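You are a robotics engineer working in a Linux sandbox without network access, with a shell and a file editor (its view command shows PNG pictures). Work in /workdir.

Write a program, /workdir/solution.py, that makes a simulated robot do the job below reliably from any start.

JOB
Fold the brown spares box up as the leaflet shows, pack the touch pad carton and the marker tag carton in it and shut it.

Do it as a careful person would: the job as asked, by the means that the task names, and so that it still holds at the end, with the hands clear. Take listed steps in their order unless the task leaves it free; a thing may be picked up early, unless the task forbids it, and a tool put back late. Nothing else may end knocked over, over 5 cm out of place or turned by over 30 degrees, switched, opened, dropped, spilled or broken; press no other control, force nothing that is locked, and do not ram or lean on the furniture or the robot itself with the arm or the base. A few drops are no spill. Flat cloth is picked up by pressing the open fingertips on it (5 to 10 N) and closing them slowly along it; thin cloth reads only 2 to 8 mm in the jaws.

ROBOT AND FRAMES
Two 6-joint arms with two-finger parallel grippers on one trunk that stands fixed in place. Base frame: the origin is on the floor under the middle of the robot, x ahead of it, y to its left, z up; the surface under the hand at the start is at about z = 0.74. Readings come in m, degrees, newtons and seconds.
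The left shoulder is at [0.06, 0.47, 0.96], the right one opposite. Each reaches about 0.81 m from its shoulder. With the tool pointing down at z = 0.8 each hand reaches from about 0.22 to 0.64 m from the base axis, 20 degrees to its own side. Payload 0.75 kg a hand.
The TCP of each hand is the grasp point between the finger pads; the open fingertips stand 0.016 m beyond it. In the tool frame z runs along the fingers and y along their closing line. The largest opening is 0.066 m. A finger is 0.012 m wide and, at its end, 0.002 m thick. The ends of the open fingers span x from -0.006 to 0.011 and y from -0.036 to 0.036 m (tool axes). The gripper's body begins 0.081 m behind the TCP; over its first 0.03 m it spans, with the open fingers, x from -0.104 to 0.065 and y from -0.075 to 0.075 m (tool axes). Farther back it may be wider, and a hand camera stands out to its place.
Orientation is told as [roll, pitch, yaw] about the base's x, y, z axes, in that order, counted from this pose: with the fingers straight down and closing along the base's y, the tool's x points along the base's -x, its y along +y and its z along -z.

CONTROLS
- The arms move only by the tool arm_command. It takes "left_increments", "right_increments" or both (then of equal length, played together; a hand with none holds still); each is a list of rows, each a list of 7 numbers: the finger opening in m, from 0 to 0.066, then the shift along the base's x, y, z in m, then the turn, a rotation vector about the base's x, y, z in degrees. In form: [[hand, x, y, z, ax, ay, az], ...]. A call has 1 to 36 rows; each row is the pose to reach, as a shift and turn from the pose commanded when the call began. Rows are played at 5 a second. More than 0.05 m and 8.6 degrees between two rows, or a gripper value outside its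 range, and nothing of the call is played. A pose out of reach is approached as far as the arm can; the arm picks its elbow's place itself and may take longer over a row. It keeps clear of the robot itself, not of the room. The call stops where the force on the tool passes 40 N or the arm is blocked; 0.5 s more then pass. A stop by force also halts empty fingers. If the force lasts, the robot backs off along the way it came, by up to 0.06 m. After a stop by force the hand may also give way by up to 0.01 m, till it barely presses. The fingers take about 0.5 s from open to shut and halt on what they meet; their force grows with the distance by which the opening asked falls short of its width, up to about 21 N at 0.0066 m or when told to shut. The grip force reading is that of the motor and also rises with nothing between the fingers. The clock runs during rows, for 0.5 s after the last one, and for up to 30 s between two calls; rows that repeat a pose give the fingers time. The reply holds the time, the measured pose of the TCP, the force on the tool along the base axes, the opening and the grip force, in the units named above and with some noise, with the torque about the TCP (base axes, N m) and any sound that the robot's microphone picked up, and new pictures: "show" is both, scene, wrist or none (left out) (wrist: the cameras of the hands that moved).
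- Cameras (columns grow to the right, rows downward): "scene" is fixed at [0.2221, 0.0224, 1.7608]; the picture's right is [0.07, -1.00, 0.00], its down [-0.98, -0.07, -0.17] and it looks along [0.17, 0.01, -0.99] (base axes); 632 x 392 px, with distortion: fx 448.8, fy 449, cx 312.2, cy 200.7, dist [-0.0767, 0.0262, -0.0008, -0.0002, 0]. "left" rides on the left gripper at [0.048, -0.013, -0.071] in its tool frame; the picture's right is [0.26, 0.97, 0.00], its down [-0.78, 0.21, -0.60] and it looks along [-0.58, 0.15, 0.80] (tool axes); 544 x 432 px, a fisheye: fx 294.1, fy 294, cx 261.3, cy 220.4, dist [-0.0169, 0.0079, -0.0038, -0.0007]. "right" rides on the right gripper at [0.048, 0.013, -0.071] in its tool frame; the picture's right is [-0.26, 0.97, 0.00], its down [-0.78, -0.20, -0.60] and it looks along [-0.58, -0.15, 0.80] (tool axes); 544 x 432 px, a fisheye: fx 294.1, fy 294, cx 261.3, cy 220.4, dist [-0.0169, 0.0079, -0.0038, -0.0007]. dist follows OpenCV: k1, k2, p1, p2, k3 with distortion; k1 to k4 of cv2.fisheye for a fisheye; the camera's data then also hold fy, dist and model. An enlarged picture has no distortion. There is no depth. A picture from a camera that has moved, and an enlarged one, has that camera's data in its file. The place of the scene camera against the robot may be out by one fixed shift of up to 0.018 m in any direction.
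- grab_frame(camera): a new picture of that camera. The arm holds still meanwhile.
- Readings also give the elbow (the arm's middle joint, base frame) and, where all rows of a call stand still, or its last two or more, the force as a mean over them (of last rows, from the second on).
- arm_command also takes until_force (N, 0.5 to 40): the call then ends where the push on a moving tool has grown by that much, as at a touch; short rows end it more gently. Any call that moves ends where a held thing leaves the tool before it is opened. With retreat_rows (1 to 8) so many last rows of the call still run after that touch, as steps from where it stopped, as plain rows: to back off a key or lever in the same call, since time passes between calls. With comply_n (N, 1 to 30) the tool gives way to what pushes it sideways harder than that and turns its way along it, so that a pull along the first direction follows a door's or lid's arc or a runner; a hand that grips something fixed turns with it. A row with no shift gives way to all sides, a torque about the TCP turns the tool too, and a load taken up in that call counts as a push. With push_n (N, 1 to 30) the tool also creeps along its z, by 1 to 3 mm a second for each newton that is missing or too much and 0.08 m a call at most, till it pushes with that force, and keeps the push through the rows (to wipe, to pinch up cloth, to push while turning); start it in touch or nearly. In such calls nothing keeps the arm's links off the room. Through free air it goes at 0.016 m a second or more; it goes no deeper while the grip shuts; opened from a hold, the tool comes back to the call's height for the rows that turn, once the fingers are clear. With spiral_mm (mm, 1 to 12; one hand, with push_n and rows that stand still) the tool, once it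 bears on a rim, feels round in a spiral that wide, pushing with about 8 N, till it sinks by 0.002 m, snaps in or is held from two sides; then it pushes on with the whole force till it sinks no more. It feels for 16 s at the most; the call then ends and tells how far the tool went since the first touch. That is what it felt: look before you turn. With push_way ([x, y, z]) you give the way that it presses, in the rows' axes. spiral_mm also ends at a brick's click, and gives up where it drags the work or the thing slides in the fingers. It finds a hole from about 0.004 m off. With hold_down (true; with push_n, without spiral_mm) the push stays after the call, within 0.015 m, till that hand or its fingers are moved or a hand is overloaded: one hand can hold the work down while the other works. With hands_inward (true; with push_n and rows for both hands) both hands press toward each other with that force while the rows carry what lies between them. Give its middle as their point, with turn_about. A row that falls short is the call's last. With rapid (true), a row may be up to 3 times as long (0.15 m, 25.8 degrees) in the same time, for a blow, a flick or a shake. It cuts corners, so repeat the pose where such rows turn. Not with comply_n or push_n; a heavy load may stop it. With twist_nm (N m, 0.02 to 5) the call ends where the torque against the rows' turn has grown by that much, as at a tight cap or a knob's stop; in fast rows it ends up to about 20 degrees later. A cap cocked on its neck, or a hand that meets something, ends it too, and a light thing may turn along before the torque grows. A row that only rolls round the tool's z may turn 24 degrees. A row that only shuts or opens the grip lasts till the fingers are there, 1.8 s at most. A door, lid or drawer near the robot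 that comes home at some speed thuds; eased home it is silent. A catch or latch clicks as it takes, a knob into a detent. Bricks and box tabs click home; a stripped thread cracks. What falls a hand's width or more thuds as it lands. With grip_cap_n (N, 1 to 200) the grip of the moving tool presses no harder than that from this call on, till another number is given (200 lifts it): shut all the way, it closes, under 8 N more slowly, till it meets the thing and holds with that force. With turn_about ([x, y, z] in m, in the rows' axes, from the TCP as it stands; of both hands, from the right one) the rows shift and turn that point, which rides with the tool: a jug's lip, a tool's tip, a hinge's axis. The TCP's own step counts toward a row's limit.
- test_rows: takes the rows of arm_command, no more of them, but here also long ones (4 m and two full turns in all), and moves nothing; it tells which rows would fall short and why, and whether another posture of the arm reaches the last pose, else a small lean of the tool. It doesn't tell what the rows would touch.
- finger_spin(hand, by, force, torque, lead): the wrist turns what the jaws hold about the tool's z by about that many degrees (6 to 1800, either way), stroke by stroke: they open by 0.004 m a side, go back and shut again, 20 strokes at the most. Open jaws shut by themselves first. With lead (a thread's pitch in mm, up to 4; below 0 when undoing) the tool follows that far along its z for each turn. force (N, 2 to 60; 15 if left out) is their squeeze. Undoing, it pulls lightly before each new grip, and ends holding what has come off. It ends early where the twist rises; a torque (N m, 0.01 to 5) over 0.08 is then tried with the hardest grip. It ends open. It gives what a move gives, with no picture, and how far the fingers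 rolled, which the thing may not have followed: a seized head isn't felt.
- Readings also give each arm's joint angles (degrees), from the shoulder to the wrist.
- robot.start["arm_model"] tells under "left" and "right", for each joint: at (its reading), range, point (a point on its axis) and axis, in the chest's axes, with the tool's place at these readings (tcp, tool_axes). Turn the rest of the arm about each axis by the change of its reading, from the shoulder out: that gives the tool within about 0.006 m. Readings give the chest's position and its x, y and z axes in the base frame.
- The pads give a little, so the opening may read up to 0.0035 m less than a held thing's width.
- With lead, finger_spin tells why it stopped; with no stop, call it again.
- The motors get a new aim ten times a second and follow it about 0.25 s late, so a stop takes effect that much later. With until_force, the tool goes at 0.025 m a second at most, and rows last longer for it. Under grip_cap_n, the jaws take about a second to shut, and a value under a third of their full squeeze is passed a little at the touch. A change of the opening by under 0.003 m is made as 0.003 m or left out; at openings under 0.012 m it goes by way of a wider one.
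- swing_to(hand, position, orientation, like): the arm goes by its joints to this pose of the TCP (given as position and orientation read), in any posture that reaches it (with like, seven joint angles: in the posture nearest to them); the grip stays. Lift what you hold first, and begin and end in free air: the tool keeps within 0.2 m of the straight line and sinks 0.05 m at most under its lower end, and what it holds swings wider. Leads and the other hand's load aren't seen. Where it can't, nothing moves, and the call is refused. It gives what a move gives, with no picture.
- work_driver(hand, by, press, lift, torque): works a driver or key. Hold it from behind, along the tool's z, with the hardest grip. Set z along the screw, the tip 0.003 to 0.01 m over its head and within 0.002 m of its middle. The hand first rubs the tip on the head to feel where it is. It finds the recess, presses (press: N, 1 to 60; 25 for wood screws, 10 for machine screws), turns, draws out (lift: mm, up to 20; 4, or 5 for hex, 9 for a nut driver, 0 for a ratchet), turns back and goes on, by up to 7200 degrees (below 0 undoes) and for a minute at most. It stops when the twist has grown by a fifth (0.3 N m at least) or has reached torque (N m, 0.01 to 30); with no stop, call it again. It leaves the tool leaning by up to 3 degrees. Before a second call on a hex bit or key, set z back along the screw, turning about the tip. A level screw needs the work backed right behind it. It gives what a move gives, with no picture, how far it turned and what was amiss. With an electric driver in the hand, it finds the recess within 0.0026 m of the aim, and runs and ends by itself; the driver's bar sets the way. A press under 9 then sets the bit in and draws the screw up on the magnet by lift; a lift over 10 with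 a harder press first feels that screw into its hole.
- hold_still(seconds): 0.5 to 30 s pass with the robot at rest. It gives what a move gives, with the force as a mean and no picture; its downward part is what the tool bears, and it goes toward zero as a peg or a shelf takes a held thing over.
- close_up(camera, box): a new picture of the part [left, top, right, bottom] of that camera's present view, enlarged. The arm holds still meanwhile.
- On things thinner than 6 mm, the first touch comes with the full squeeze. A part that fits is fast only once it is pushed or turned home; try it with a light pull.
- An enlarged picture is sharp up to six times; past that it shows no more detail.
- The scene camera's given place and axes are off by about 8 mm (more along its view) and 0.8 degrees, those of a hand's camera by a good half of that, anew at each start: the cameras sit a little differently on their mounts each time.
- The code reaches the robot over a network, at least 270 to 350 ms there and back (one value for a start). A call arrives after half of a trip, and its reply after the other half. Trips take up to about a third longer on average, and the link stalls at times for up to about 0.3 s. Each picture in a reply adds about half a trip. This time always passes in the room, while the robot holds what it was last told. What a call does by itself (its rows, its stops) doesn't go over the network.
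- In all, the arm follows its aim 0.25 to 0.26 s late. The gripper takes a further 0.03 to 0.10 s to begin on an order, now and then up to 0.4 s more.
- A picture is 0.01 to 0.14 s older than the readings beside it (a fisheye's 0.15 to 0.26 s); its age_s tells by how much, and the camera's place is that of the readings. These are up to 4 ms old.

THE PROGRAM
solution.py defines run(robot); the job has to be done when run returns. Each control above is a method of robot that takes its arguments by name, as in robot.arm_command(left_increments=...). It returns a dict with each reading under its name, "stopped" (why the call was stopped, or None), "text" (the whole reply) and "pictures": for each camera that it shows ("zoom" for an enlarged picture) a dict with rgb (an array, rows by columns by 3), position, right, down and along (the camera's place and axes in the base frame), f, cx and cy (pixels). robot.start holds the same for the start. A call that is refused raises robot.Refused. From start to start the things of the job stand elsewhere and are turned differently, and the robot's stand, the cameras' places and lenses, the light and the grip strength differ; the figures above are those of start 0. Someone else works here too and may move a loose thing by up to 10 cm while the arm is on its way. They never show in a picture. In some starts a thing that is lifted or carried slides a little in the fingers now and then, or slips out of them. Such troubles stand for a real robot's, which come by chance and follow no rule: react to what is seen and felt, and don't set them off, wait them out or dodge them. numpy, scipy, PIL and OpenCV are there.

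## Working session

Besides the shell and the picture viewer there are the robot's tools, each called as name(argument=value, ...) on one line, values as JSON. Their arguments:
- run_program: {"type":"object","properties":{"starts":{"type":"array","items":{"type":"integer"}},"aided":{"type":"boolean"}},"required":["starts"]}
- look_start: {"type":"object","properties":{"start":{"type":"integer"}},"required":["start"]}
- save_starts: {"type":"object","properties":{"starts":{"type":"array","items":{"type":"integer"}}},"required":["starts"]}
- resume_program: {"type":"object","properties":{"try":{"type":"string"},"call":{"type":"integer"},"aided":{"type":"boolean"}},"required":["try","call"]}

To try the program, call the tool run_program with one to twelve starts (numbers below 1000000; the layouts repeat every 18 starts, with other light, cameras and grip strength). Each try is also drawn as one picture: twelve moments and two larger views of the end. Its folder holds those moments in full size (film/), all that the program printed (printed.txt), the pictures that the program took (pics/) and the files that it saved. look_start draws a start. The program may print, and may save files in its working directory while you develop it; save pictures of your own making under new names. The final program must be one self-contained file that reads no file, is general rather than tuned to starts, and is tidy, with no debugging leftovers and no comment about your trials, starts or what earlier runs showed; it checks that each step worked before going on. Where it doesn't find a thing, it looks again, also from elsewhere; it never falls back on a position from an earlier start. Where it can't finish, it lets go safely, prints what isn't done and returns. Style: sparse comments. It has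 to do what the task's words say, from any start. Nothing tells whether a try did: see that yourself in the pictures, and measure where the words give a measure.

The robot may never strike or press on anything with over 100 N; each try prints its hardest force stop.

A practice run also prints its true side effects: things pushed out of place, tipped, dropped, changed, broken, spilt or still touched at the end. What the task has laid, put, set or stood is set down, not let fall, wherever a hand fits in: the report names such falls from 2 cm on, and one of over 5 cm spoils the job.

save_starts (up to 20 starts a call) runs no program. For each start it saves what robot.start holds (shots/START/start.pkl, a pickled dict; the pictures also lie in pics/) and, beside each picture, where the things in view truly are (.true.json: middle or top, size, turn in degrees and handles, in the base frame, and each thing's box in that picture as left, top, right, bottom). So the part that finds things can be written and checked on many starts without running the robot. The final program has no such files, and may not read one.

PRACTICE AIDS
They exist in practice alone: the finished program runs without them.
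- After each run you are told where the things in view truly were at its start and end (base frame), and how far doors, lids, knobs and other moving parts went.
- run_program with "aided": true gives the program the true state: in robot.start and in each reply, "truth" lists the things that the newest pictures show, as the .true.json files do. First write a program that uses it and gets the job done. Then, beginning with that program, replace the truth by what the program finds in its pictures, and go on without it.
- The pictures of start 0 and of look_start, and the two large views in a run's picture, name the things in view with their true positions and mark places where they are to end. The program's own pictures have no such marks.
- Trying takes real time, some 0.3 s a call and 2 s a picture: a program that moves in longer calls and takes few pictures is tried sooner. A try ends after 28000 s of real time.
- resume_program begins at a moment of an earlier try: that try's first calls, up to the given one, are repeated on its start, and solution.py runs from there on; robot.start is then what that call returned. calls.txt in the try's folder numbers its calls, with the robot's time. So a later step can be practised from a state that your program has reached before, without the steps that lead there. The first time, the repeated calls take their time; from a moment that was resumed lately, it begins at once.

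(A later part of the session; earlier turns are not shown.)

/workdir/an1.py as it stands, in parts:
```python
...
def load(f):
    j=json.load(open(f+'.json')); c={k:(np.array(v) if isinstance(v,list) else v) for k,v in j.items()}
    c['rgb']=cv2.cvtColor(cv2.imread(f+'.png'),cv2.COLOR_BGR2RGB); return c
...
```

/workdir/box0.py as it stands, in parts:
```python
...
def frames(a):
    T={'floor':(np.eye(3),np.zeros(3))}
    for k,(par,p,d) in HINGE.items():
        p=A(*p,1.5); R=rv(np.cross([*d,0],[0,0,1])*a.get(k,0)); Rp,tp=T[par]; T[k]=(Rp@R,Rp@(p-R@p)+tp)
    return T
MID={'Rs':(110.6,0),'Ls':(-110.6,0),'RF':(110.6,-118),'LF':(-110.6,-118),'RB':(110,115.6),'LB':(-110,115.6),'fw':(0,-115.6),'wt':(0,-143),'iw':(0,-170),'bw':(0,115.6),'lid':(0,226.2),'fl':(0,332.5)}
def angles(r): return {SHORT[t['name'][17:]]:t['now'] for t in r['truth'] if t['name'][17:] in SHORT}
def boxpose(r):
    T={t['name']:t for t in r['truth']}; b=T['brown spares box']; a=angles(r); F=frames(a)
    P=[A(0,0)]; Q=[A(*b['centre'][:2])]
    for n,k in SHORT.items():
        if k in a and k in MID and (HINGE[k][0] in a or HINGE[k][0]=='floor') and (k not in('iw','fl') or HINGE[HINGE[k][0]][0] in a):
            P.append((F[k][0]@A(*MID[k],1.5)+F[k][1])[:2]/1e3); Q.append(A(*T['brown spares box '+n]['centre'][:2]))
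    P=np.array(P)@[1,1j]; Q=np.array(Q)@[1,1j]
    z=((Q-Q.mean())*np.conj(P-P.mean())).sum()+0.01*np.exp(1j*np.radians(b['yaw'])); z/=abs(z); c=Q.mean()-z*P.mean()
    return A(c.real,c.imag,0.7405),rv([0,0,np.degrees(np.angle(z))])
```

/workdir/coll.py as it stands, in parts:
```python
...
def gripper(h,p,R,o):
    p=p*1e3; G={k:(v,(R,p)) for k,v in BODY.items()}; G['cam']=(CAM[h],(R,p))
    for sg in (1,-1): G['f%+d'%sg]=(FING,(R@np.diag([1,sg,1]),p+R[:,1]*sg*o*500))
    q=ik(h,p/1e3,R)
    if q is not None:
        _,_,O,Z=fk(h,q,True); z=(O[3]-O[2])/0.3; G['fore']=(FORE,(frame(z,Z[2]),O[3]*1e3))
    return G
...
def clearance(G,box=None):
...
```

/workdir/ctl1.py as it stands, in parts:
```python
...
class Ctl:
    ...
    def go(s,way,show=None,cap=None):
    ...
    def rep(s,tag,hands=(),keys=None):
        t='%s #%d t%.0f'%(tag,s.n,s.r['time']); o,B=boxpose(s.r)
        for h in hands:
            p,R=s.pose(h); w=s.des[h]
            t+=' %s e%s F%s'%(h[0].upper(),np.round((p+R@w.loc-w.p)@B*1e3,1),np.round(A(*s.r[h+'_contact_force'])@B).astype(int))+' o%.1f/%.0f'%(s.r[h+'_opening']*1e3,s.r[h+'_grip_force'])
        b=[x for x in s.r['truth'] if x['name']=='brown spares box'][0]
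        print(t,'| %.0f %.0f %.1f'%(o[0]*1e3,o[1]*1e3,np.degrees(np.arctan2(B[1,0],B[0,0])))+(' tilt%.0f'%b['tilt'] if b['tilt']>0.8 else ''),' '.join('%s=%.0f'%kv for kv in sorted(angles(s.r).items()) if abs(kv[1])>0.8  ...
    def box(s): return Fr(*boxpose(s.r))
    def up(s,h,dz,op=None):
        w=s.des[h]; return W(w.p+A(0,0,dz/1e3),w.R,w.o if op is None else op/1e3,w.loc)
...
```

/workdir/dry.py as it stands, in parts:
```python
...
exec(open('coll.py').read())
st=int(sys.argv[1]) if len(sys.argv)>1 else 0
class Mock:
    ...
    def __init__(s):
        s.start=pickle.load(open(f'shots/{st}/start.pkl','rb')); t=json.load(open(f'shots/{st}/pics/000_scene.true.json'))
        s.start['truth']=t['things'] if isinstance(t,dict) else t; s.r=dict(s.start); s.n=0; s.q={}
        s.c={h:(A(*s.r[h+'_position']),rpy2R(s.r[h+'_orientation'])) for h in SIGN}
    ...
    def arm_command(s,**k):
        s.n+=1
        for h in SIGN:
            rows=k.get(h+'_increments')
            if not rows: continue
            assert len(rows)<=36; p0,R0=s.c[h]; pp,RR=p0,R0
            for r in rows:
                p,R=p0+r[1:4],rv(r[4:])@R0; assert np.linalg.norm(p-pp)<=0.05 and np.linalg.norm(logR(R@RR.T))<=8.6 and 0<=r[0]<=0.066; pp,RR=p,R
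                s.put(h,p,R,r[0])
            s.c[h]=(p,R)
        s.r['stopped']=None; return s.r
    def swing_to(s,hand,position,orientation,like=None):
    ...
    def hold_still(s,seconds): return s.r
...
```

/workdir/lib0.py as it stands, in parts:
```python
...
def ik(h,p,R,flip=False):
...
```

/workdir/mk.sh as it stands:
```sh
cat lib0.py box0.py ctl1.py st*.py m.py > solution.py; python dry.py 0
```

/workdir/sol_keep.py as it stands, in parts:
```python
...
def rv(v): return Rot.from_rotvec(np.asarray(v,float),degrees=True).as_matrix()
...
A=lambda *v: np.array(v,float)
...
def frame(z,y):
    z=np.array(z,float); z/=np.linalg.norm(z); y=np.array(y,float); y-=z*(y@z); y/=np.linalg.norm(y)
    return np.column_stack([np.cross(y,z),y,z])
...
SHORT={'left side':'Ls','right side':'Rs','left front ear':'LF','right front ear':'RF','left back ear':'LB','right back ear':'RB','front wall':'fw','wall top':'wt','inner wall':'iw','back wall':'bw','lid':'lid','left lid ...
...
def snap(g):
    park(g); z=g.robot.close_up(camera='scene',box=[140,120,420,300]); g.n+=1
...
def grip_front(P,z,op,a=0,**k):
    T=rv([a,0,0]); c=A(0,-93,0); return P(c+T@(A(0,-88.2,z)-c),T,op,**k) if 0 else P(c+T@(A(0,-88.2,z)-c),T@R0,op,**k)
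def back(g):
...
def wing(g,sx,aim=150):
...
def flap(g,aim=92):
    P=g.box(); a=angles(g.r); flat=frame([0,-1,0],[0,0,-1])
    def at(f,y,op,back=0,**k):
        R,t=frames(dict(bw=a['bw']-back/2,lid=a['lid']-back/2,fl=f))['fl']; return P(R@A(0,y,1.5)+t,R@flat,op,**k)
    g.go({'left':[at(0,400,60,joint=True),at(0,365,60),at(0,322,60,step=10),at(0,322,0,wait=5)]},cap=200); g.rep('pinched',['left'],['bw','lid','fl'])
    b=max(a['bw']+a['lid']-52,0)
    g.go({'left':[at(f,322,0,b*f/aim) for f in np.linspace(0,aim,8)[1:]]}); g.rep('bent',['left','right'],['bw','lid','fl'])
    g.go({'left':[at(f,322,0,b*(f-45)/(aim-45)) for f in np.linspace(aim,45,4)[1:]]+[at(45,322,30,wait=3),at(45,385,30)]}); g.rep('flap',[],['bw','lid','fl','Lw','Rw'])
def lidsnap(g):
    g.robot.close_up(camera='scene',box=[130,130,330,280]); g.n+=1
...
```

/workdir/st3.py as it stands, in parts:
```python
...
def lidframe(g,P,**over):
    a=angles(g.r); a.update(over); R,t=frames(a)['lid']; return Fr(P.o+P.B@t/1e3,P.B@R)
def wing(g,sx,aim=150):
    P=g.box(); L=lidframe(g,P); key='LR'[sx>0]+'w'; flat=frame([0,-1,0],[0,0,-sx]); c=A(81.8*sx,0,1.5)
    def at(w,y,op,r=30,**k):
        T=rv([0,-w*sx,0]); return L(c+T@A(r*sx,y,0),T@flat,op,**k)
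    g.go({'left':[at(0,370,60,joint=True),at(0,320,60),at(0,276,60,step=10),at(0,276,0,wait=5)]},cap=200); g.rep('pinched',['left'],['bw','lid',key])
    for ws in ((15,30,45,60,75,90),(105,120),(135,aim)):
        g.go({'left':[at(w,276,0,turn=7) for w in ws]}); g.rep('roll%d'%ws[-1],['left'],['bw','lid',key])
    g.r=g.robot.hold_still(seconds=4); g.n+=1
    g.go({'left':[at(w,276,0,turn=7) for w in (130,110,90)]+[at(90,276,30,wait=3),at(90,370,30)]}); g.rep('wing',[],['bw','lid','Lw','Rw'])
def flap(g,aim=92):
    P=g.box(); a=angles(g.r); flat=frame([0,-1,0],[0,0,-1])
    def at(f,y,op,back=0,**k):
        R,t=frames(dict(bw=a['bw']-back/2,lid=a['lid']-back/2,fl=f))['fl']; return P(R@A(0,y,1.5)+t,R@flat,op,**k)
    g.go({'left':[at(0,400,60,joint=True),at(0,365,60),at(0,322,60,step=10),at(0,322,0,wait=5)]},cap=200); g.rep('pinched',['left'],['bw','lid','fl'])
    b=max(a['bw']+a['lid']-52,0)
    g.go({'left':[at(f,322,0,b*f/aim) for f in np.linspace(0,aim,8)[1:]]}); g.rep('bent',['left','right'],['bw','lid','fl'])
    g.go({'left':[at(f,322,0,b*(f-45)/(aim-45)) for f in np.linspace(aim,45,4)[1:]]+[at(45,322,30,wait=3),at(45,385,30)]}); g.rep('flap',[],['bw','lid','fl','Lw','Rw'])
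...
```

resume_program(try="026_start0", call=76, aided=true)

```text
start 0: the program ran to its end; ended at 319 s after 19 calls; force stops 0; side effects: none; picture: runs/031_start0/film.png
truly, at the start (base frame, m): brown spares box middle [0.353, 0.09, 0.741], turned 7.0 degrees; touch pad carton middle [0.399, -0.21, 0.749], turned 90.0 degrees; brown spares box inside top [0.353, 0.092, 0.743], turned 7.0 degrees; marker tag carton middle [0.566, -0.256, 0.749], turned 21.0 degrees; tennis ball middle [0.31, -0.326, 0.777], turned -84.0 degrees; brown spares box inner wall middle [0.374, -0.079, 0.741], turned to 0.0 degrees (shut 90.0, open 0.0); brown spares box wall top middle [0.371, -0.052, 0.741], turned to -0.0 degrees (shut 90.0, open 0.0); small black dish middle [0.31, -0.326, 0.75], turned -84.0 degrees; brown spares box front wall middle [0.368, -0.025, 0.741], turned to -0.0 degrees (shut 90.0, open 0.0); brown spares box left front ear middle [0.258, -0.04, 0.741], turned to -0.0 degrees (shut 90.0, open 0.0); brown spares box right front ear middle [0.477, -0.013, 0.741], turned to -0.0 degrees (shut 90.0, open 0.0); brown spares box left side middle [0.243, 0.076, 0.741], turned to 0.0 degrees (shut 90.0, open 0.0); brown spares box left back ear middle [0.229, 0.19, 0.741], turned to 0.0 degrees (shut 90.0, open 0.0); brown spares box back wall middle [0.339, 0.205, 0.741], turned to -0.0 degrees (shut 90.0, open 0.0); brown spares box right side middle [0.463, 0.104, 0.741], turned to 0.0 degrees (shut 90.0, open 0.0); brown spares box right back ear middle [0.448, 0.218, 0.741], turned to 0.0 degrees (shut 90.0, open 0.0)
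truly, at the end (base frame, m): brown spares box middle [0.42, 0.034, 0.741], turned 4.0 degrees; touch pad carton middle [0.399, -0.21, 0.749], turned 90.0 degrees; brown spares box inside top [0.42, 0.035, 0.743], turned 4.0 degrees; marker tag carton middle [0.566, -0.256, 0.749], turned 21.0 degrees; tennis ball middle [0.31, -0.326, 0.777], turned -84.0 degrees; brown spares box lid flap middle [0.394, 0.365, 0.742], turned to 0.4 degrees (shut 90.0, open 0.0); small black dish middle [0.31, -0.326, 0.75], turned -84.0 degrees; brown spares box lid middle [0.402, 0.259, 0.742], turned to -0.1 degrees (shut 90.0, open 0.0); brown spares box left lid wing middle [0.302, 0.255, 0.742], turned to 0.2 degrees (shut 90.0, open 0.0); brown spares box right lid wing middle [0.502, 0.27, 0.742], turned to 0.2 degrees (shut 90.0, open 0.0); brown spares box back wall middle [0.411, 0.149, 0.742], turned to 0.1 degrees (shut 90.0, open 0.0); brown spares box left back ear middle [0.354, 0.117, 0.766], turned to 88.7 degrees (shut 90.0, open 0.0); brown spares box right back ear middle [0.472, 0.128, 0.765], turned to 87.0 degrees (shut 90.0, open 0.0); brown spares box wall top middle [0.427, -0.055, 0.79], turned to 77.4 degrees (shut 90.0, open 0.0); brown spares box left front ear middle [0.37, -0.059, 0.766], turned to 89.6 degrees (shut 90.0, open 0.0); brown spares box front wall middle [0.427, -0.058, 0.766], turned to 89.6 degrees (shut 90.0, open 0.0)
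truly, parts that move: brown spares box inner wall turns from 90 (shut) to 0 (open) degrees: 0 at the start, 0 to 109.4 on the way, 101.5 at the end; brown spares box wall top turns from 90 (shut) to 0 (open) degrees: -0 at the start, -0 to 97.6 on the way, 77.4 at the end; brown spares box front wall turns from 90 (shut) to 0 (open) degrees: -0 at the start, -0 to 90.6 on the way, 89.6 at the end; brown spares box left front ear turns from 90 (shut) to 0 (open) degrees: -0 at the start, -0 to 90.5 on the way, 89.6 at the end; brown spares box right front ear turns from 90 (shut) to 0 (open) degrees: -0 at the start, -0 to 92.3 on the way, 89.6 at the end; brown spares box left side turns from 90 (shut) to 0 (open) degrees: 0 at the start, 0 to 91.5 on the way, 89.4 at the end; brown spares box left back ear turns from 90 (shut) to 0 (open) degrees: 0 at the start, 0 to 88.9 on the way, 88.7 at the end; brown spares box back wall turns from 90 (shut) to 0 (open) degrees: -0 at the start, -0 to 9.8 on the way, 0.1 at the end
tilted #4 t281 L e[-0.2 -1.5  1.3] F[ 6 -8 -6] o2.0/21 | 417 38 2.2 tilt13 LB=89 LF=90 Ls=89 RB=87 RF=89 Rs=87 bw=10 lid=3
under #5 t284 R e[-1.6 -0.9 -0.4] F[-7 -3  5] o0.0/17 | 417 38 2.2 tilt13 
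down #6 t286 L e[ 0.7 -1.1  3.4] F[-6 10 20] o2.0/21 R e[-0.7 -1.2 -1.3] F[-6 -4  4] o0.0/17 | 418 33 3.9 tilt2 fw=14 iw=6 wt=8
up #7 t290 R e[ 1.  -0.4 -0.1] F[-8 -7  4] o45.0/0 | 419 34 4.2 fw=80 iw=6 wt=7
roll60 r38 d1.5 #8 t293 R e[ 3.  -2.3  1.4] F[-7 -7  6] o56.4/0 | 419 34 4.2 fw=91 iw=13 wt=42
roll90 r38 d1.1 #9 t295 R e[ 2.  -1.2  0.4] F[-7 -5  6] o56.8/1 | 419 34 4.2 fw=90 iw=13 wt=74
roll130 r39 d0.6 #10 t297 R e[0.5 0.3 0.4] F[-3 -3  6] o40.0/0 | 419 34 4.3 fw=90 iw=32 wt=96
steep r47 d0.1 #11 t299 R e[-0.5  0.  -5.1] F[4 4 6] o28.0/1 | 419 34 4.3 fw=90 iw=59 wt=98
down r51 d1.8 #12 t301 R e[-3.2 -0.3 -1.1] F[-11  -9  16] o27.6/0 | 419 33 4.2 fw=90 iw=60 wt=97
squeeze r50 d1.4 #13 t304 R e[-2.3  2.1 -1. ] F[10 11 -3] o20.4/18 | 420 34 4.4 fw=89 iw=82 wt=84
mid r49 d-0.2 #14 t306 R e[-1.5  0.3 -0.2] F[14 15 -6] o8.4/18 | 420 34 4.6 fw=90 iw=109 wt=71
press r49 d0.1 #15 t307 R e[-1.7  0.1 -0.5] F[0 1 9] o8.4/18 | 420 34 4.6 fw=90 iw=109 wt=71
front #17 t313 | 420 34 4.5 LB=89 LF=90 Ls=89 RB=87 RF=90 Rs=90 fw=90 iw=102 wt=77
```

```bash
cd /workdir && python - <<'E'
import pickle
L=pickle.load(open('runs/031_start0/log.pkl','rb'))
for i in (10,11,12,13): 
    r=L[i][3]; print(i,[k for k in r if k not in ('text',) and not k.startswith(('left','right'))]); print([l for l in r['text'].split('\n') if not l.startswith(('left','right','chest'))])
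E
```

```text
10 ['stopped', 'time', 'chest position', 'chest axes', 'truth', 'pictures']
['time: 303.8']
11 ['stopped', 'time', 'chest position', 'chest axes', 'truth', 'pictures']
['time: 305.8']
12 ['stopped', 'time', 'chest position', 'chest axes', 'truth', 'pictures']
['time: 307.3']
13 ['stopped', 'time', 'chest position', 'chest axes', 'truth', 'pictures']
['time: 310.4']
```

```bash
cd /workdir && tail -3 runs/031_start0/calls.txt; cat >> st2.py <<'E'
def seat(g):
    P=g.box(); R=rv([15,0,0])@frame([0,0,-1],[1,0,0])
    at=lambda z,**k:P((0,-88,z),R,50,**k)
    g.go({'right':[at(100,joint=True),at(62,wait=1)]},cap=200)
    for f in (8,16,22):
        g.go({'right':[at(52,step=4,F=(0,0,-f),wait=2)]}); g.rep('seat%d'%f,['right'],['fw','wt','iw'])
    g.go({'right':[at(56),at(100)]}); g.rep('seated')
E
sed -i "s/snd=\[l for l in s.r\['text'\].split('\\\\n') if 'sound' in l or 'hear' in l\]/snd=[l for l in s.r['text'].split('\\\\n') if not l.startswith(('left','right','chest','time','stopped'))]/" ctl1.py; grep -n "snd=" ctl1.py
sed -i "s/s.r\['stopped'\]=None; return s.r/s.r['stopped']=None; s.r['text']=''; return s.r/" dry.py
cat > m.py <<'E'
def main(g):
    if 'DRY' in globals(): globals()['boxpose']=lambda r:(A(.42,.034,.74),rv([0,0,4.5])); globals()['angles']=lambda r:dict(bw=52,lid=18)
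    seat(g); back(g); lidsnap(g); g.r=g.robot.hold_still(seconds=0.5)
    for sx in (1,-1): wing(g,sx)
    flap(g)
    P=g.box(); g.go({'right':[grip_front(P,12,0),grip_front(P,12,40,wait=2),grip_front(P,85,40)],'left':[g.up('left',40)]}); snap(g)
E
sh mk.sh
```

```text
93 313.1 s arm_command
94 318.1 s arm_command
95 318.5 s close_up
77:            snd=[l for l in s.r['text'].split('\n') if not l.startswith(('left','right','chest','time','stopped'))]
dry ok 29 calls  WARN main 379 left [ 46.  36.  40. -18. 121.  44.]
```

resume_program(try="031_start0", call=94, aided=true)

```text
start 0: the program crashed; ended at 368 s after 17 calls; force stops 0; side effects: flat box front is still touched; flat box inner is still touched; picture: runs/032_start0/film.png
truly, at the start (base frame, m): brown spares box middle [0.353, 0.09, 0.741], turned 7.0 degrees; touch pad carton middle [0.399, -0.21, 0.749], turned 90.0 degrees; brown spares box inside top [0.353, 0.092, 0.743], turned 7.0 degrees; marker tag carton middle [0.566, -0.256, 0.749], turned 21.0 degrees; tennis ball middle [0.31, -0.326, 0.777], turned -84.0 degrees; brown spares box inner wall middle [0.374, -0.079, 0.741], turned to 0.0 degrees (shut 90.0, open 0.0); brown spares box wall top middle [0.371, -0.052, 0.741], turned to -0.0 degrees (shut 90.0, open 0.0); small black dish middle [0.31, -0.326, 0.75], turned -84.0 degrees; brown spares box front wall middle [0.368, -0.025, 0.741], turned to -0.0 degrees (shut 90.0, open 0.0); brown spares box left front ear middle [0.258, -0.04, 0.741], turned to -0.0 degrees (shut 90.0, open 0.0); brown spares box right front ear middle [0.477, -0.013, 0.741], turned to -0.0 degrees (shut 90.0, open 0.0); brown spares box left side middle [0.243, 0.076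, 0.741], turned to 0.0 degrees (shut 90.0, open 0.0); brown spares box left back ear middle [0.229, 0.19, 0.741], turned to 0.0 degrees (shut 90.0, open 0.0); brown spares box back wall middle [0.339, 0.205, 0.741], turned to -0.0 degrees (shut 90.0, open 0.0); brown spares box right side middle [0.463, 0.104, 0.741], turned to 0.0 degrees (shut 90.0, open 0.0); brown spares box right back ear middle [0.448, 0.218, 0.741], turned to 0.0 degrees (shut 90.0, open 0.0)
truly, at the end (base frame, m): brown spares box middle [0.424, 0.034, 0.741], turned 4.0 degrees; touch pad carton middle [0.399, -0.21, 0.749], turned 90.0 degrees; brown spares box inside top [0.424, 0.035, 0.743], turned 4.0 degrees; marker tag carton middle [0.566, -0.256, 0.749], turned 21.0 degrees; brown spares box inner wall middle [0.431, -0.051, 0.767], turned to 99.1 degrees (shut 90.0, open 0.0); brown spares box front wall middle [0.431, -0.058, 0.766], turned to 89.9 degrees (shut 90.0, open 0.0); brown spares box wall top middle [0.431, -0.054, 0.79], turned to 81.4 degrees (shut 90.0, open 0.0); brown spares box right front ear middle [0.488, -0.05, 0.765], turned to 89.6 degrees (shut 90.0, open 0.0); brown spares box left front ear middle [0.373, -0.059, 0.766], turned to 89.6 degrees (shut 90.0, open 0.0); brown spares box lid flap middle [0.403, 0.309, 0.896], turned to 1.2 degrees (shut 90.0, open 0.0); brown spares box right side middle [0.51, 0.04, 0.766], turned to 90.2 degrees (shut 90.0, open 0.0); brown spares box left side middle [0.337, 0.027, 0.766], turned to 88.9 degrees (shut 90.0, open 0.0); brown spares box lid middle [0.409, 0.228, 0.827], turned to 1.5 degrees (shut 90.0, open 0.0); brown spares box left lid wing middle [0.309, 0.223, 0.829], turned to 0.2 degrees (shut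 90.0, open 0.0); brown spares box right lid wing middle [0.509, 0.239, 0.829], turned to 0.2 degrees (shut 90.0, open 0.0); brown spares box right back ear middle [0.477, 0.127, 0.765], turned to 88.3 degrees (shut 90.0, open 0.0)
truly, parts that move: brown spares box inner wall turns from 90 (shut) to 0 (open) degrees: 0 at the start, 0 to 109.4 on the way, 99.1 at the end; brown spares box wall top turns from 90 (shut) to 0 (open) degrees: -0 at the start, -0 to 97.6 on the way, 81.4 at the end; brown spares box front wall turns from 90 (shut) to 0 (open) degrees: -0 at the start, -0 to 90.6 on the way, 89.9 at the end; brown spares box left front ear turns from 90 (shut) to 0 (open) degrees: -0 at the start, -0 to 90.5 on the way, 89.6 at the end; brown spares box right front ear turns from 90 (shut) to 0 (open) degrees: -0 at the start, -0 to 92.3 on the way, 89.6 at the end; brown spares box left side turns from 90 (shut) to 0 (open) degrees: 0 at the start, 0 to 91.5 on the way, 88.9 at the end; brown spares box left back ear turns from 90 (shut) to 0 (open) degrees: 0 at the start, 0 to 90 on the way, 90 at the end; brown spares box back wall turns from 90 (shut) to 0 (open) degrees: -0 at the start, -2.3 to 90.5 on the way, 90.5 at the end
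['heard: click, click']
seat8 #4 t327 R e[-0.9  0.1 -1.3] F[4 3 9] o50.2/0 | 420 34 4.6 fw=90 iw=99 wt=80
seat16 #5 t329 R e[-0.8  0.  -1.4] F[ 4  4 12] o50.2/0 | 420 34 4.6 fw=90 iw=99 wt=80
seat22 #6 t330 R e[-0.9 -0.4 -1.3] F[-6 -4 15] o50.2/0 | 420 34 4.5 fw=90 iw=99 wt=80
seated #7 t332 | 420 34 4.5 LB=89 LF=90 Ls=89 RB=87 RF=90 Rs=90 fw=90 iw=99 wt=80
tilted #9 t340 R e[ 1.  -0.7 -0.5] F[13  9 -6] o8.4/21 | 425 17 4.8 tilt23 bw=-2 lid=-1
down #11 t345 R e[ 0.7 -1.3  3. ] F[ -9 -10  15] o8.4/21 | 424 33 4.3 tilt1 fl=1 lid=9
raised #12 t351 L e[ 0.6  2.  -0.5] F[-6  5  3] o0.0/16 | 424 33 4.4 tilt1 bw=78 fl=1 lid=12
upright #13 t356 L e[-2.1 -1.5 -0.1] F[-6  6  4] o0.0/16 R e[ 1.1 -0.9  2.7] F[-2 -3 16] o8.4/21 | 424 34 4.4 bw=90 lid=3
back #15 t366 R e[ 1.3 -0.9  2.7] F[-1 -2 15] o8.4/21 | 424 34 4.3 fl=1 lid=2
Traceback (most recent call last):
  File "solution.py", line 221, in run
    main(g)
    ~~~~^^^
  File "solution.py", line 377, in main
    for sx in (1,-1): wing(g,sx)
                      ~~~~^^^^^^
  File "solution.py", line 359, in wing
    g.go({'left':[at(0,370,60,joint=True),at(0,320,60),at(0,276,60,step=10),at(0,276,0,wait=5)]},cap=200); g.rep('pinched',['left'],['bw','lid',key])
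    ~~~~^^^^^^^^^^^^^^^^^^^^^^^^^^^^^^^^^^^^^^^^^^^^^^^^^^^^^^^^^^^^^^^^^^^^^^^^^^^^^^^^^^^^^^^^^^^^^^^^^
  File "solution.py", line 177, in go
    assert q is not None and q[1]<69.5,('reach',h,w.p,q)
           ^^^^^^^^^^^^^^^^^^^^^^^^^^^
AssertionError: ('reach', 'left', array([0.5082, 0.4109, 0.748 ]), array([-19.7573,  69.8226,  77.9953,  76.0092,  96.8986, -58.8695]))
```

```bash
cd /workdir && tail -6 runs/032_start0/calls.txt; python - <<'E'
s=open('box0.py').read()
s=s.replace("def angles(r): return {SHORT[t['name'][17:]]:t['now'] for t in r['truth'] if t['name'][17:] in SHORT}",
'''KNOWN={}
def angles(r):
    a={SHORT[t['name'][17:]]:t['now'] for t in r['truth'] if t['name'][17:] in SHORT}
    if 'lid' in a and 'bw' not in a:
        T={t['name']:t for t in r['truth']}; c=A(*T['brown spares box lid']['centre'])-T['brown spares box']['centre']; y=np.radians(T['brown spares box']['yaw'])
        v=complex(c@A(-np.sin(y),np.cos(y),0)*1e3-91.6,c[2]*1e3)/(48.1+86.5*np.exp(1j*np.radians(a['lid']))); a['bw']=float(np.degrees(np.angle(v)))
    return a''')
open('box0.py','w').write(s)
E
cat > m.py <<'E'
def main(g):
    if 'DRY' in globals(): globals()['boxpose']=lambda r:(A(.424,.034,.74),rv([0,0,4.5])); globals()['angles']=lambda r:dict(bw=50,lid=2)
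    P=g.box(); g.go({'right':[grip_front(P,12,0),grip_front(P,9,0,F=(0,0,-14))]}); g.rep('start')
    for sx in (1,-1): wing(g,sx)
    flap(g)
    P=g.box(); g.go({'right':[grip_front(P,12,0),grip_front(P,12,40,wait=2),grip_front(P,85,40)],'left':[g.up('left',40)]}); snap(g)
E
sh mk.sh
```

```text
106 351.3 s arm_command
107 355.8 s arm_command
108 361.7 s hold_still
109 365.7 s arm_command
110 366.1 s close_up
111 367.6 s hold_still
dry ok 19 calls  WARN wing 365 left [ 13. -20. 136.  44.  59. 176.]
  WARN wing 367 left [ 26.  -5. 138.  57.  39. 173.]
```

resume_program(try="032_start0", call=109, aided=true)

```text
start 0: the program crashed; ended at 368 s after 2 calls; force stops 0; side effects: flat box front is still touched; flat box inner is still touched; picture: runs/033_start0/film.png
truly, at the start (base frame, m): brown spares box middle [0.353, 0.09, 0.741], turned 7.0 degrees; touch pad carton middle [0.399, -0.21, 0.749], turned 90.0 degrees; brown spares box inside top [0.353, 0.092, 0.743], turned 7.0 degrees; marker tag carton middle [0.566, -0.256, 0.749], turned 21.0 degrees; tennis ball middle [0.31, -0.326, 0.777], turned -84.0 degrees; brown spares box inner wall middle [0.374, -0.079, 0.741], turned to 0.0 degrees (shut 90.0, open 0.0); brown spares box wall top middle [0.371, -0.052, 0.741], turned to -0.0 degrees (shut 90.0, open 0.0); small black dish middle [0.31, -0.326, 0.75], turned -84.0 degrees; brown spares box front wall middle [0.368, -0.025, 0.741], turned to -0.0 degrees (shut 90.0, open 0.0); brown spares box left front ear middle [0.258, -0.04, 0.741], turned to -0.0 degrees (shut 90.0, open 0.0); brown spares box right front ear middle [0.477, -0.013, 0.741], turned to -0.0 degrees (shut 90.0, open 0.0); brown spares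 box left side middle [0.243, 0.076, 0.741], turned to 0.0 degrees (shut 90.0, open 0.0); brown spares box left back ear middle [0.229, 0.19, 0.741], turned to 0.0 degrees (shut 90.0, open 0.0); brown spares box back wall middle [0.339, 0.205, 0.741], turned to -0.0 degrees (shut 90.0, open 0.0); brown spares box right side middle [0.463, 0.104, 0.741], turned to 0.0 degrees (shut 90.0, open 0.0); brown spares box right back ear middle [0.448, 0.218, 0.741], turned to 0.0 degrees (shut 90.0, open 0.0)
truly, at the end (base frame, m): brown spares box middle [0.423, 0.032, 0.742], turned 4.0 degrees; touch pad carton middle [0.399, -0.21, 0.749], turned 90.0 degrees; brown spares box inside top [0.422, 0.034, 0.744], turned 4.0 degrees; marker tag carton middle [0.566, -0.256, 0.749], turned 21.0 degrees; brown spares box inner wall middle [0.429, -0.053, 0.768], turned to 99.1 degrees (shut 90.0, open 0.0); brown spares box front wall middle [0.43, -0.059, 0.767], turned to 89.7 degrees (shut 90.0, open 0.0); brown spares box wall top middle [0.429, -0.056, 0.791], turned to 81.4 degrees (shut 90.0, open 0.0); brown spares box left front ear middle [0.372, -0.061, 0.767], turned to 89.6 degrees (shut 90.0, open 0.0); brown spares box lid flap middle [0.402, 0.31, 0.892], turned to 1.2 degrees (shut 90.0, open 0.0); brown spares box right side middle [0.509, 0.039, 0.766], turned to 90.2 degrees (shut 90.0, open 0.0); brown spares box left side middle [0.336, 0.025, 0.767], turned to 88.9 degrees (shut 90.0, open 0.0); brown spares box lid middle [0.408, 0.228, 0.825], turned to 1.2 degrees (shut 90.0, open 0.0); brown spares box right back ear middle [0.475, 0.125, 0.765], turned to 88.3 degrees (shut 90.0, open 0.0); brown spares box left lid wing middle [0.307, 0.223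, 0.828], turned to 0.2 degrees (shut 90.0, open 0.0); brown spares box left back ear middle [0.356, 0.116, 0.766], turned to 89.0 degrees (shut 90.0, open 0.0); brown spares box right lid wing middle [0.508, 0.239, 0.827], turned to 0.2 degrees (shut 90.0, open 0.0)
truly, parts that move: brown spares box inner wall turns from 90 (shut) to 0 (open) degrees: 0 at the start, 0 to 101.5 on the way, 99.1 at the end; brown spares box wall top turns from 90 (shut) to 0 (open) degrees: -0 at the start, -0 to 81.4 on the way, 81.4 at the end; brown spares box front wall turns from 90 (shut) to 0 (open) degrees: -0 at the start, -0 to 90.3 on the way, 89.7 at the end; brown spares box left front ear turns from 90 (shut) to 0 (open) degrees: -0 at the start, -0 to 90 on the way, 89.6 at the end; brown spares box right front ear turns from 90 (shut) to 0 (open) degrees: -0 at the start, -0 to -0 on the way, -0 at the end; brown spares box left side turns from 90 (shut) to 0 (open) degrees: 0 at the start, 0 to 89.4 on the way, 88.9 at the end; brown spares box left back ear turns from 90 (shut) to 0 (open) degrees: 0 at the start, 0 to 90 on the way, 89 at the end; brown spares box back wall turns from 90 (shut) to 0 (open) degrees: -0 at the start, -2.3 to 90.5 on the way, 90.5 at the end
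Traceback (most recent call last):
  File "solution.py", line 227, in run
    main(g)
    ~~~~^^^
  File "solution.py", line 382, in main
    P=g.box(); g.go({'right':[grip_front(P,12,0),grip_front(P,9,0,F=(0,0,-14))]}); g.rep('start')
  File "solution.py", line 216, in box
    def box(s): return Fr(*boxpose(s.r))
                           ~~~~~~~^^^^^
  File "solution.py", line 120, in boxpose
    P.append((F[k][0]@A(*MID[k],1.5)+F[k][1])[:2]/1e3); Q.append(A(*T['brown spares box '+n]['centre'][:2]))
                                                                    ~^^^^^^^^^^^^^^^^^^^^^^^
KeyError: 'brown spares box back wall'
```

```bash
cd /workdir && sed -i "s/if k in a and k in MID and/if 'brown spares box '+n in T and k in MID and/" box0.py && python - <<'E'
s=open('dry.py').read()
s=s.replace("st=int(sys.argv[1]) if len(sys.argv)>1 else 0","st=0; FROM=os.environ.get('FROM')")
s=s.replace("s.r=dict(s.start); s.n=0","s.start=pickle.load(open('runs/%s_start0/log.pkl'%FROM.split(':')[0],'rb'))[int((FROM+':-1').split(':')[1])][3] if FROM else s.start; s.r=dict(s.start); s.n=0")
open('dry.py','w').write(s)
E
sed -i "/'DRY' in globals/d" m.py; FROM=032 sh mk.sh; python - <<'E'
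import pickle
s=pickle.load(open('/workdir/shots/0/start.pkl','rb'))
for j in s['arm_model']['left']['joints'] if 'joints' in s['arm_model']['left'] else s['arm_model']['left']: print(j)
E
```

```text
dry ok 19 calls
at
range
point
axis
slides
tcp
tool_axes  WARN wing 367 left [   7.   21.  109.   64.   56. -174.]
  WARN wing 369 left [   7.   22.  109.   63.   57. -172.]
  WARN wing 367 left [ 15.  -0. 144.  77.  47. 173.]
```

```bash
cd /workdir && python - <<'E'
import pickle
s=pickle.load(open('/workdir/shots/0/start.pkl','rb'))
print(s['arm_model']['left']['range'])
exec(open('lib0.py').read()); exec(open('box0.py').read())
for c in ((.395,.035),(.42,.035),(.395,-0.02)):
 for bw in (50,):
  R,t=frames(dict(bw=bw,lid=1))['lid']
  for sx in (1,-1):
   for fl in (1,-1):
    out=[]
    for w in (0,50,100,150):
        T=rv([0,-w*sx,0]); p=A(*c,.74)+(R@(A(81.8*sx,0,1.5)+T@A(30*sx,276,0))+t)/1e3; Rt=R@T@frame([0,-1,0],[0,0,-sx*fl])
        out.append(ik('left',p-Rt[:,2]*.016,Rt).round().astype(int).tolist())
    print(c,bw,sx,fl,out)
E
grep -n "wing\|Rw" vis0.py | head; sed -n 1,40p vis0.py; cat coll.py
```

```text
[[-175.0, 175.0], [-104.0, 70.0], [0.0, 0.0], [2.0, 178.0], [-175.0, 175.0], [-105.0, 126.0], [-175.0, 175.0]]
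(0.395, 0.035) 50 1 1 [[12, 28, 91, 45, 61, -11], [14, 26, 92, 45, 60, -58], [15, 22, 98, 46, 58, -109], [15, 19, 104, 47, 56, -162]]
(0.395, 0.035) 50 1 -1 [[12, 28, 91, 45, 61, 169], [14, 26, 92, 45, 60, 122], [15, 22, 98, 46, 58, 71], [15, 19, 104, 47, 56, 18]]
(0.395, 0.035) 50 -1 1 [[22, -6, 141, 57, 44, 160], [25, -5, 136, 54, 45, -144], [24, -2, 131, 53, 46, -93], [20, 2, 129, 53, 48, -46]]
(0.395, 0.035) 50 -1 -1 [[22, -6, 141, 57, 44, -20], [25, -5, 136, 54, 45, 36], [24, -2, 131, 53, 46, 87], [20, 2, 129, 53, 48, 134]]
(0.42, 0.035) 50 1 1 [[11, 32, 84, 44, 64, -9], [13, 30, 85, 43, 63, -56], [15, 26, 91, 44, 61, -107], [14, 23, 98, 46, 58, -161]]
(0.42, 0.035) 50 1 -1 [[11, 32, 84, 44, 64, 171], [13, 30, 85, 43, 63, 124], [15, 26, 91, 44, 61, 73], [14, 23, 98, 46, 58, 19]]
(0.42, 0.035) 50 -1 1 [[20, -2, 136, 56, 46, 160], [23, -1, 132, 53, 46, -144], [22, 2, 126, 52, 48, -93], [19, 6, 124, 52, 49, -46]]
(0.42, 0.035) 50 -1 -1 [[20, -2, 136, 56, 46, -20], [23, -1, 132, 53, 46, 36], [22, 2, 126, 52, 48, 87], [19, 6, 124, 52, 49, 134]]
(0.395, -0.02) 50 1 1 [[18, 30, 87, 45, 58, -5], [21, 28, 87, 44, 58, -52], [22, 24, 93, 45, 55, -102], [22, 21, 100, 47, 53, -156]]
(0.395, -0.02) 50 1 -1 [[18, 30, 87, 45, 58, 175], [21, 28, 87, 44, 58, 128], [22, 24, 93, 45, 55, 78], [22, 21, 100, 47, 53, 24]]
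(0.395, -0.02) 50 -1 1 [[33, -1, 136, 59, 38, 167], [35, -1, 131, 55, 39, -136], [33, 3, 126, 53, 41, -85], [29, 6, 124, 54, 43, -39]]
(0.395, -0.02) 50 -1 -1 [[33, -1, 136, 59, 38, -13], [35, -1, 131, 55, 39, 44], [33, 3, 126, 53, 41, 95], [29, 6, 124, 54, 43, 141]]
import cv2
from scipy.optimize import least_squares
from scipy.ndimage import map_coordinates
HALF=np.array([(66,352.3),(77,312.8),(83,312.8),(83,305),(122,290),(122,188.5),(110,168),(101,157.5),(95,151.5),(88,147.5),(83,146),(83,139.7),(86.7,139.7),(90,143),(122.5,143),(133,124),(133,88.2),(134.8,88.2),(134.8,-88.2),(133,-88.2),(133,-130),(122.5,-148.5),(90,-148.5),(88,-140.5),(83.5,-140.5),(81,-193),(65,-193),(62,-196),(33,-196),(30,-193)])/1e3
OUT=np.vstack([HALF,HALF[::-1]*[-1,1]])
def outline(step=0.006):
    P,N=[],[]
    polys=[OUT]+[np.array([(29.5,-83),(29.5,-88),(66.5,-88),(66.5,-83)])/1e3+[d,0] for d in (0,-0.096)]
    for poly in polys:
      for a,b in zip(poly,np.roll(poly,-1,0)):
        L=np.linalg.norm(b-a)
        if L<0.009: continue
        n=max(1,int((L-0.006)/step)); t=(b-a)/L
        for f in (np.arange(n)+.5)/n: P.append(a+t*(0.003+(L-0.006)*f)); N.append([-t[1],t[0]])
    return np.c_[np.array(P),np.zeros(len(P))],np.c_[np.array(N),np.zeros(len(P))]
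def camR(c): return np.column_stack([c['right'],c['down'],c['along']])
def proj(c,X):
    x,y,z=X[...,0],X[...,1],X[...,2]
    if c.get('model')=='fisheye':
        r=np.hypot(x,y)+1e-12; t=np.arctan2(r,z); k=c['dist']; s=t*(1+t*t*(k[0]+t*t*(k[1]+t*t*(k[2]+t*t*k[3]))))/r; a,b=x*s,y*s
    else:
        z=np.maximum(z,1e-3); a,b=x/z,y/z
        if c.get('model')=='radial':
            k=c['dist']; r=np.minimum(a*a+b*b,2); s=1+r*(k[0]+r*(k[1]+r*k[4])); a,b=a*s+2*k[2]*a*b+k[3]*(r+2*a*a),b*s+k[2]*(r+2*b*b)+2*k[3]*a*b
    return np.stack([c['cx']+c['f']*a,c['cy']+c.get('fy',c['f'])*b],-1)
def fit_flat(c,Rc,pc,o,B,draw=False,ranges=(40,25,12,6,4,4)):
    im=c['rgb'].astype('f'); I=im.sum(2); S=cv2.GaussianBlur((im[...,0]-im[...,2])/(I+20),(0,0),0.8)
    dark=cv2.dilate((cv2.blur(I,(3,3))<0.42*np.percentile(I,75)).astype('u1'),np.ones((5,5)))
    P,N=outline(); P=o+P@B.T; N=N@B.T
    for w in ranges:
        X=P+np.where(((pc-P)*N).sum(1)>0,0,0.003)[:,None]*[0,0,1]
        u=proj(c,(X-pc)@Rc); T=np.cross(N,[0,0,1]); t=proj(c,(X+T*1e-3-pc)@Rc)-u; n=np.c_[-t[:,1],t[:,0]]; n/=np.linalg.norm(n,axis=1)[:,None]
        n*=np.sign(((proj(c,(X+N*1e-3-pc)@Rc)-u)*n).sum(1))[:,None]
        d=np.arange(-w-2,w+2.01,0.5); U=u[:,None]+n[:,None]*d[:,None]
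        pr=map_coordinates(S,[U[...,1],U[...,0]],order=1); dk=map_coordinates(dark,[U[...,1],U[...,0]],order=0,cval=1)
        g=(pr[:,:-6]-pr[:,6:])*(dk[:,:-6]==0)*(dk[:,6:]==0)*(dk[:,3:-3]==0)
        k=np.clip(g.argmax(1),1,g.shape[1]-2); i=np.arange(len(k)); g0,g1,g2=g[i,k-1],g[i,k],g[i,k+1]
        off=d[3:-3][k]+0.25*np.clip((g0-g2)/(g0-2*g1+g2-1e-9),-1,1); ok=(g1>0.05)&(g0>0)&(g2>0)
        if ok.sum()<15: return Rc,pc,0,9,None
        tgt=u+n*off[:,None]
from scipy.spatial import ConvexHull
import itertools
def _box(x,y,z): return np.array(list(itertools.product(x,y,z)),float)
class Hull:
    def __init__(s,V,step=4):
        h=ConvexHull(V); s.eq=np.unique(h.equations.round(6),axis=0); P=[V[h.vertices]]
        for t,e,nb in zip(h.simplices,h.equations,h.neighbors):
            for k in range(3):
                if np.abs(h.equations[nb[k]]-e).max()>1e-6:
                    a,b=V[t[(k+1)%3]],V[t[(k+2)%3]]; P.append(np.linspace(a,b,int(np.linalg.norm(a-b)/step)+2))
        s.P=np.unique(np.vstack(P).round(3),axis=0); s.c=V.mean(0); s.r=np.linalg.norm(V-s.c,axis=1).max()
def hdist(a,Ta,b,Tb):
    "signed distance (mm, lower bound) between placed hulls"
    d=np.linalg.norm(Ta[0]@a.c+Ta[1]-Tb[0]@b.c-Tb[1])-a.r-b.r
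    if d>30: return d
    f=lambda a,Ta,b,Tb:((((a.P@Ta[0].T+Ta[1]-Tb[1])@Tb[0])@b.eq[:,:3].T+b.eq[:,3]).max(1)).min()
    return min(f(a,Ta,b,Tb),f(b,Tb,a,Ta))
FING=Hull(np.vstack([_box((-3.5,8.5),(0,2),(16,)),_box((-22,26),(0,27),(-50,)),_box((-22,26),(0,40),(-65,-81))]),3)
BODY={'rail':Hull(_box((-32,32),(-75,75),(-81,-112)),8),'motor':Hull(_box((-32,32),(-38,38),(-112,-215)),10),'d405':Hull(_box((-104,-32),(-23,23),(-81,-135)),8)}
CAM={h:Hull(_box((32,65),(-13*s-15,-13*s+15),(-62,-100)),8) for h,s in SIGN.items()}
def gripper(h,p,R,o):
    p=p*1e3; G={k:(v,(R,p)) for k,v in BODY.items()}; G['cam']=(CAM[h],(R,p))
    for sg in (1,-1): G['f%+d'%sg]=(FING,(R@np.diag([1,sg,1]),p+R[:,1]*sg*o*500))
    q=ik(h,p/1e3,R)
    if q is not None:
        _,_,O,Z=fk(h,q,True); z=(O[3]-O[2])/0.3; G['fore']=(FORE,(frame(z,Z[2]),O[3]*1e3))
    return G
FORE=Hull(_box((-28,28),(-32,32),(25,-300)),12)
def _sym(P): return P+[(-x,y) for x,y in P[::-1]]
POLY={'floor':_sym([(86.5,-91.6),(86.5,91.6)]),'Rs':[(86.5,-88.2),(134.8,-88.2),(134.8,88.2),(86.5,88.2)],'RF':[(90,-88.2),(90,-148.5),(122.5,-148.5),(133,-130),(133,-88.2)],'RB':[(90,88.2),(133,88.2),(133,124),(122.5,143),(90,143)],
 'fw':_sym([(88,-139.6),(88,-91.6)]),'wt':_sym([(84,-146.5),(84,-139.6)]),'iw':_sym([(81,-193),(83.5,-146.5)]),'bw':_sym([(86.7,91.6),(86.7,139.7)]),'lid':_sym([(82.5,139.7),(82.5,312.8)]),'fl':_sym([(77,312.8),(66,352.3)]),
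 'Rw':[(81.8,146),(88,147.5),(95,151.5),(110,168),(122,188.5),(122,290),(81.8,305)]}
for a,b in(('Ls','Rs'),('LF','RF'),('LB','RB'),('Lw','Rw')): POLY[a]=[(-x,y) for x,y in POLY[b]]
PANEL={k:Hull(np.array([(x,y,z) for x,y in P for z in (0,3)],float)) for k,P in POLY.items()}
PLATE=Hull(_box((-100,172),(-600,600),(790,835)),20)
def clearance(G,box=None):
    "G: {hand: gripper}; box: (o,B,angles); returns {pair: mm}"
    D={}
    for h,g in G.items():
        for k,(a,T) in g.items():
            D[h[0]+':'+k,'table']=(a.P@T[0][2]+T[1][2]).min()-740
            D[h[0]+':'+k,'plate']=hdist(a,T,PLATE,(np.eye(3),np.zeros(3))) if k!='fore' else 99
            if box:
                for n,(R,t) in frames(box[2]).items(): D[h[0]+':'+k,n]=hdist(a,T,PANEL[n],(box[1]@R,box[1]@t+box[0]*1e3))
    if len(G)==2:
        for (k,(a,T)),(m,(b,U)) in itertools.product(G['left'].items(),G['right'].items()): D['l:'+k,'r:'+m]=hdist(a,T,b,U)
    return D
```

```bash
cd /workdir && cat > an5.py <<'E'
exec(open('lib0.py').read()); exec(open('box0.py').read()); exec(open('coll.py').read())
for c,yaw in (((.42,.035),4),((.39,.035),-3)):
  a=dict(bw=50,lid=1,Rs=90,Ls=90,fw=90,wt=80,iw=100,RF=90,LF=90,RB=90,LB=90); R,t=frames(a)['lid']; B=rv([0,0,yaw])
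  for sx in (1,-1):
   for fl in (1,-1):
    for psi,r,y in ((28,27,280),):
     out=[]
     for w in (0,50,100,130,145):
        T=rv([0,-w*sx,0]); p=A(*c,.74)+B@(R@(A(81.8*sx,0,1.5)+T@A(r*sx,y,0))+t)/1e3; Rt=B@R@T@rv([0,0,-psi*sx])@frame([0,-1,0],[0,0,-sx*fl]); tcp=p-Rt@A(.0025,0,.016)
        q=ik('left',tcp,Rt); out.append(None if q is None else q.round().astype(int).tolist())
        a['LR'[sx>0]+'w']=w
        D=clearance({'left':gripper('left',tcp,Rt,0.002)},(A(*c,.74),B,a)); bad={k[0][2:]+'/'+k[1]:round(v) for k,v in D.items() if v<5 and not (k[1][1:]=='w' and k[0][2]=='f')}
        if bad: out.append(bad)
        a['LR'[sx>0]+'w']=0
     print(c,sx,fl,psi,out)
E
python an5.py
```

```text
(0.42, 0.035) 1 1 28 [[9, 49, 55, 41, 98, 1], [19, 41, 59, 22, 91, -35], [27, 22, 88, 8, 61, -71], [28, 12, 106, 7, 38, -96], [28, 9, 114, 12, 26, -115], {'rail/fl': -2, 'f-1/lid': 1, 'f-1/fl': -6}]
(0.42, 0.035) 1 -1 28 [[9, 48, 58, 41, 98, -180], [18, 40, 61, 22, 90, 144], [26, 22, 88, 9, 61, 108], [28, 13, 106, 7, 38, 83], [27, 9, 114, 13, 27, 64], {'rail/fl': 0, 'f+1/lid': 1, 'f+1/fl': -6}]
(0.42, 0.035) -1 1 28 [[44, -15, 155, 169, 7, 70], [48, -8, 133, -7, 32, -67], [36, 5, 112, 14, 60, -48], [28, 13, 105, 25, 71, -34], [24, 16, 104, 30, 74, -27], {'rail/fl': -2, 'f+1/lid': 1, 'f+1/fl': -6}]
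(0.42, 0.035) -1 -1 28 [[43, -15, 154, 160, 7, -102], [47, -9, 133, -6, 32, 111], [36, 5, 113, 14, 59, 132], [28, 12, 106, 25, 70, 145], [24, 15, 105, 30, 74, 152], {'rail/fl': 0, 'f-1/lid': 1, 'f-1/fl': -6}]
(0.39, 0.035) 1 1 28 [[12, 53, 47, 40, 104, 0], [21, 43, 56, 21, 94, -39], [27, 22, 87, 9, 62, -78], [28, 13, 106, 11, 39, -106], [27, 9, 114, 20, 28, -128], {'rail/fl': -2, 'f-1/lid': 1, 'f-1/fl': -6}]
(0.39, 0.035) 1 -1 28 [[12, 52, 50, 40, 103, 179], [20, 42, 58, 21, 93, 140], [27, 22, 88, 10, 62, 102], [27, 13, 106, 12, 39, 73], [26, 10, 114, 20, 29, 51], {'rail/fl': 0, 'f+1/lid': 1, 'f+1/fl': -6}]
(0.39, 0.035) -1 1 28 [[35, -16, 156, 112, 14, 115], [44, -11, 135, 1, 32, -83], [36, 4, 113, 14, 61, -56], [28, 13, 105, 23, 73, -40], [24, 17, 103, 28, 77, -32], {'rail/fl': -2, 'f+1/lid': 1, 'f+1/fl': -6}]
(0.39, 0.035) -1 -1 28 [[34, -16, 156, 108, 15, -62], [43, -11, 135, 2, 32, 95], [35, 4, 114, 14, 61, 124], [28, 12, 106, 23, 73, 139], [24, 16, 104, 28, 77, 147], {'rail/fl': 0, 'f-1/lid': 1, 'f-1/fl': -6}]
```

```bash
cd /workdir && python - <<'E'
s=open('st3.py').read()
i=s.index('def wing('); j=s.index('def flap(')
s=s[:i]+'''def wing(g,sx,aim=155):
    P=g.box(); L=lidframe(g,P); key='LR'[sx>0]+'w'; flat=frame([0,-1,0],[0,0,-sx]); c=A(81.8*sx,0,1.5)
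    def at(w,op,out=0,**k):
        T=rv([0,-w*sx,0]); psi=28 if sx>0 else np.interp(w,[20,90],[0,28])
        return L(c+T@A(27*sx,278,0),T@rv([0,0,-psi*sx])@flat,op,depth=-out,**k)
    if sx<0: flat=frame([0,-1,0],[0,0,-1])
    g.go({'left':[at(0,60,100,joint=True),at(0,60,45),at(0,60,step=10),at(0,0,wait=5)]},cap=200); g.rep('pinched',['left'],['bw','lid',key])
    for ws in ((15,30,45,60,75,90),(105,120),(135,),(145,),(aim,)):
        g.go({'left':[at(w,0,turn=7) for w in ws]}); g.rep('roll%d'%ws[-1],['left'],['bw','lid','fl',key])
    g.r=g.robot.hold_still(seconds=5); g.n+=1
    g.go({'left':[at(w,0,turn=7) for w in (130,110,90)]+[at(90,30,wait=3),at(90,30,100)]}); g.rep('wing',[],['bw','lid','fl','Lw','Rw'])
'''+s[j:]
open('st3.py','w').write(s)
E
FROM=032 sh mk.sh
```

```text
dry ok 22 calls  WARN wing 369 left [  19.   10.  124.   69.   20. -177.]
  WARN wing 371 left [  19.   10.  123.   66.   20. -173.]
```

```bash
cd /workdir && python - <<'E'
import pickle
exec(open('lib0.py').read()); exec(open('box0.py').read())
L=pickle.load(open('runs/032_start0/log.pkl','rb'))
for l in L[-3:]:
    r=l[3]; print(r['time'],angles(r),boxpose(r)[0])
print([t for t in r['truth'] if t['name']=='brown spares box'])
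E
```

```text
351.3 {'iw': 99.2, 'fw': 90.3, 'lid': 12.2, 'wt': 81.4, 'RF': 89.8, 'LF': 89.8, 'fl': 1.2, 'Lw': 0.2, 'Rw': 0.2, 'Rs': 90.2, 'bw': 77.5, 'Ls': 88.9} [0.4239 0.0331 0.7405]
355.8 {'iw': 99.1, 'fw': 90.1, 'wt': 81.4, 'bw': 90.4, 'RF': 89.7, 'LF': 89.7, 'LB': 89.9, 'RB': 89.9, 'lid': 2.7, 'Rs': 90.2, 'Ls': 88.9, 'Lw': 0.2} [0.4238 0.0336 0.7405]
365.7 {'iw': 99.1, 'fw': 89.9, 'wt': 81.4, 'RF': 89.6, 'LF': 89.6, 'fl': 1.2, 'Rs': 90.2, 'Ls': 88.9, 'lid': 1.5, 'Lw': 0.2, 'Rw': 0.2, 'RB': 88.3, 'bw': 38.90344275555918} [0.4241 0.0338 0.7405]
[{'name': 'brown spares box', 'centre': [0.424, 0.034, 0.741], 'size': [0.173, 0.183, 0.003], 'yaw': 4.0, 'tilt': 0, 'foot_top_z': [0.74, 0.743]}]
```

```bash
cd /workdir && sed -i "s/def wing(g,sx,aim=155)/def wing(g,sx,aim=151)/; s/(135,),(145,),(aim,)/(135,),(143,),(aim,)/" st3.py; FROM=032 sh mk.sh
```

```text
dry ok 22 calls  WARN wing 369 left [  18.    9.  125.   71.   19. -180.]
  WARN wing 371 left [  19.   10.  121.   55.   21. -157.]
```

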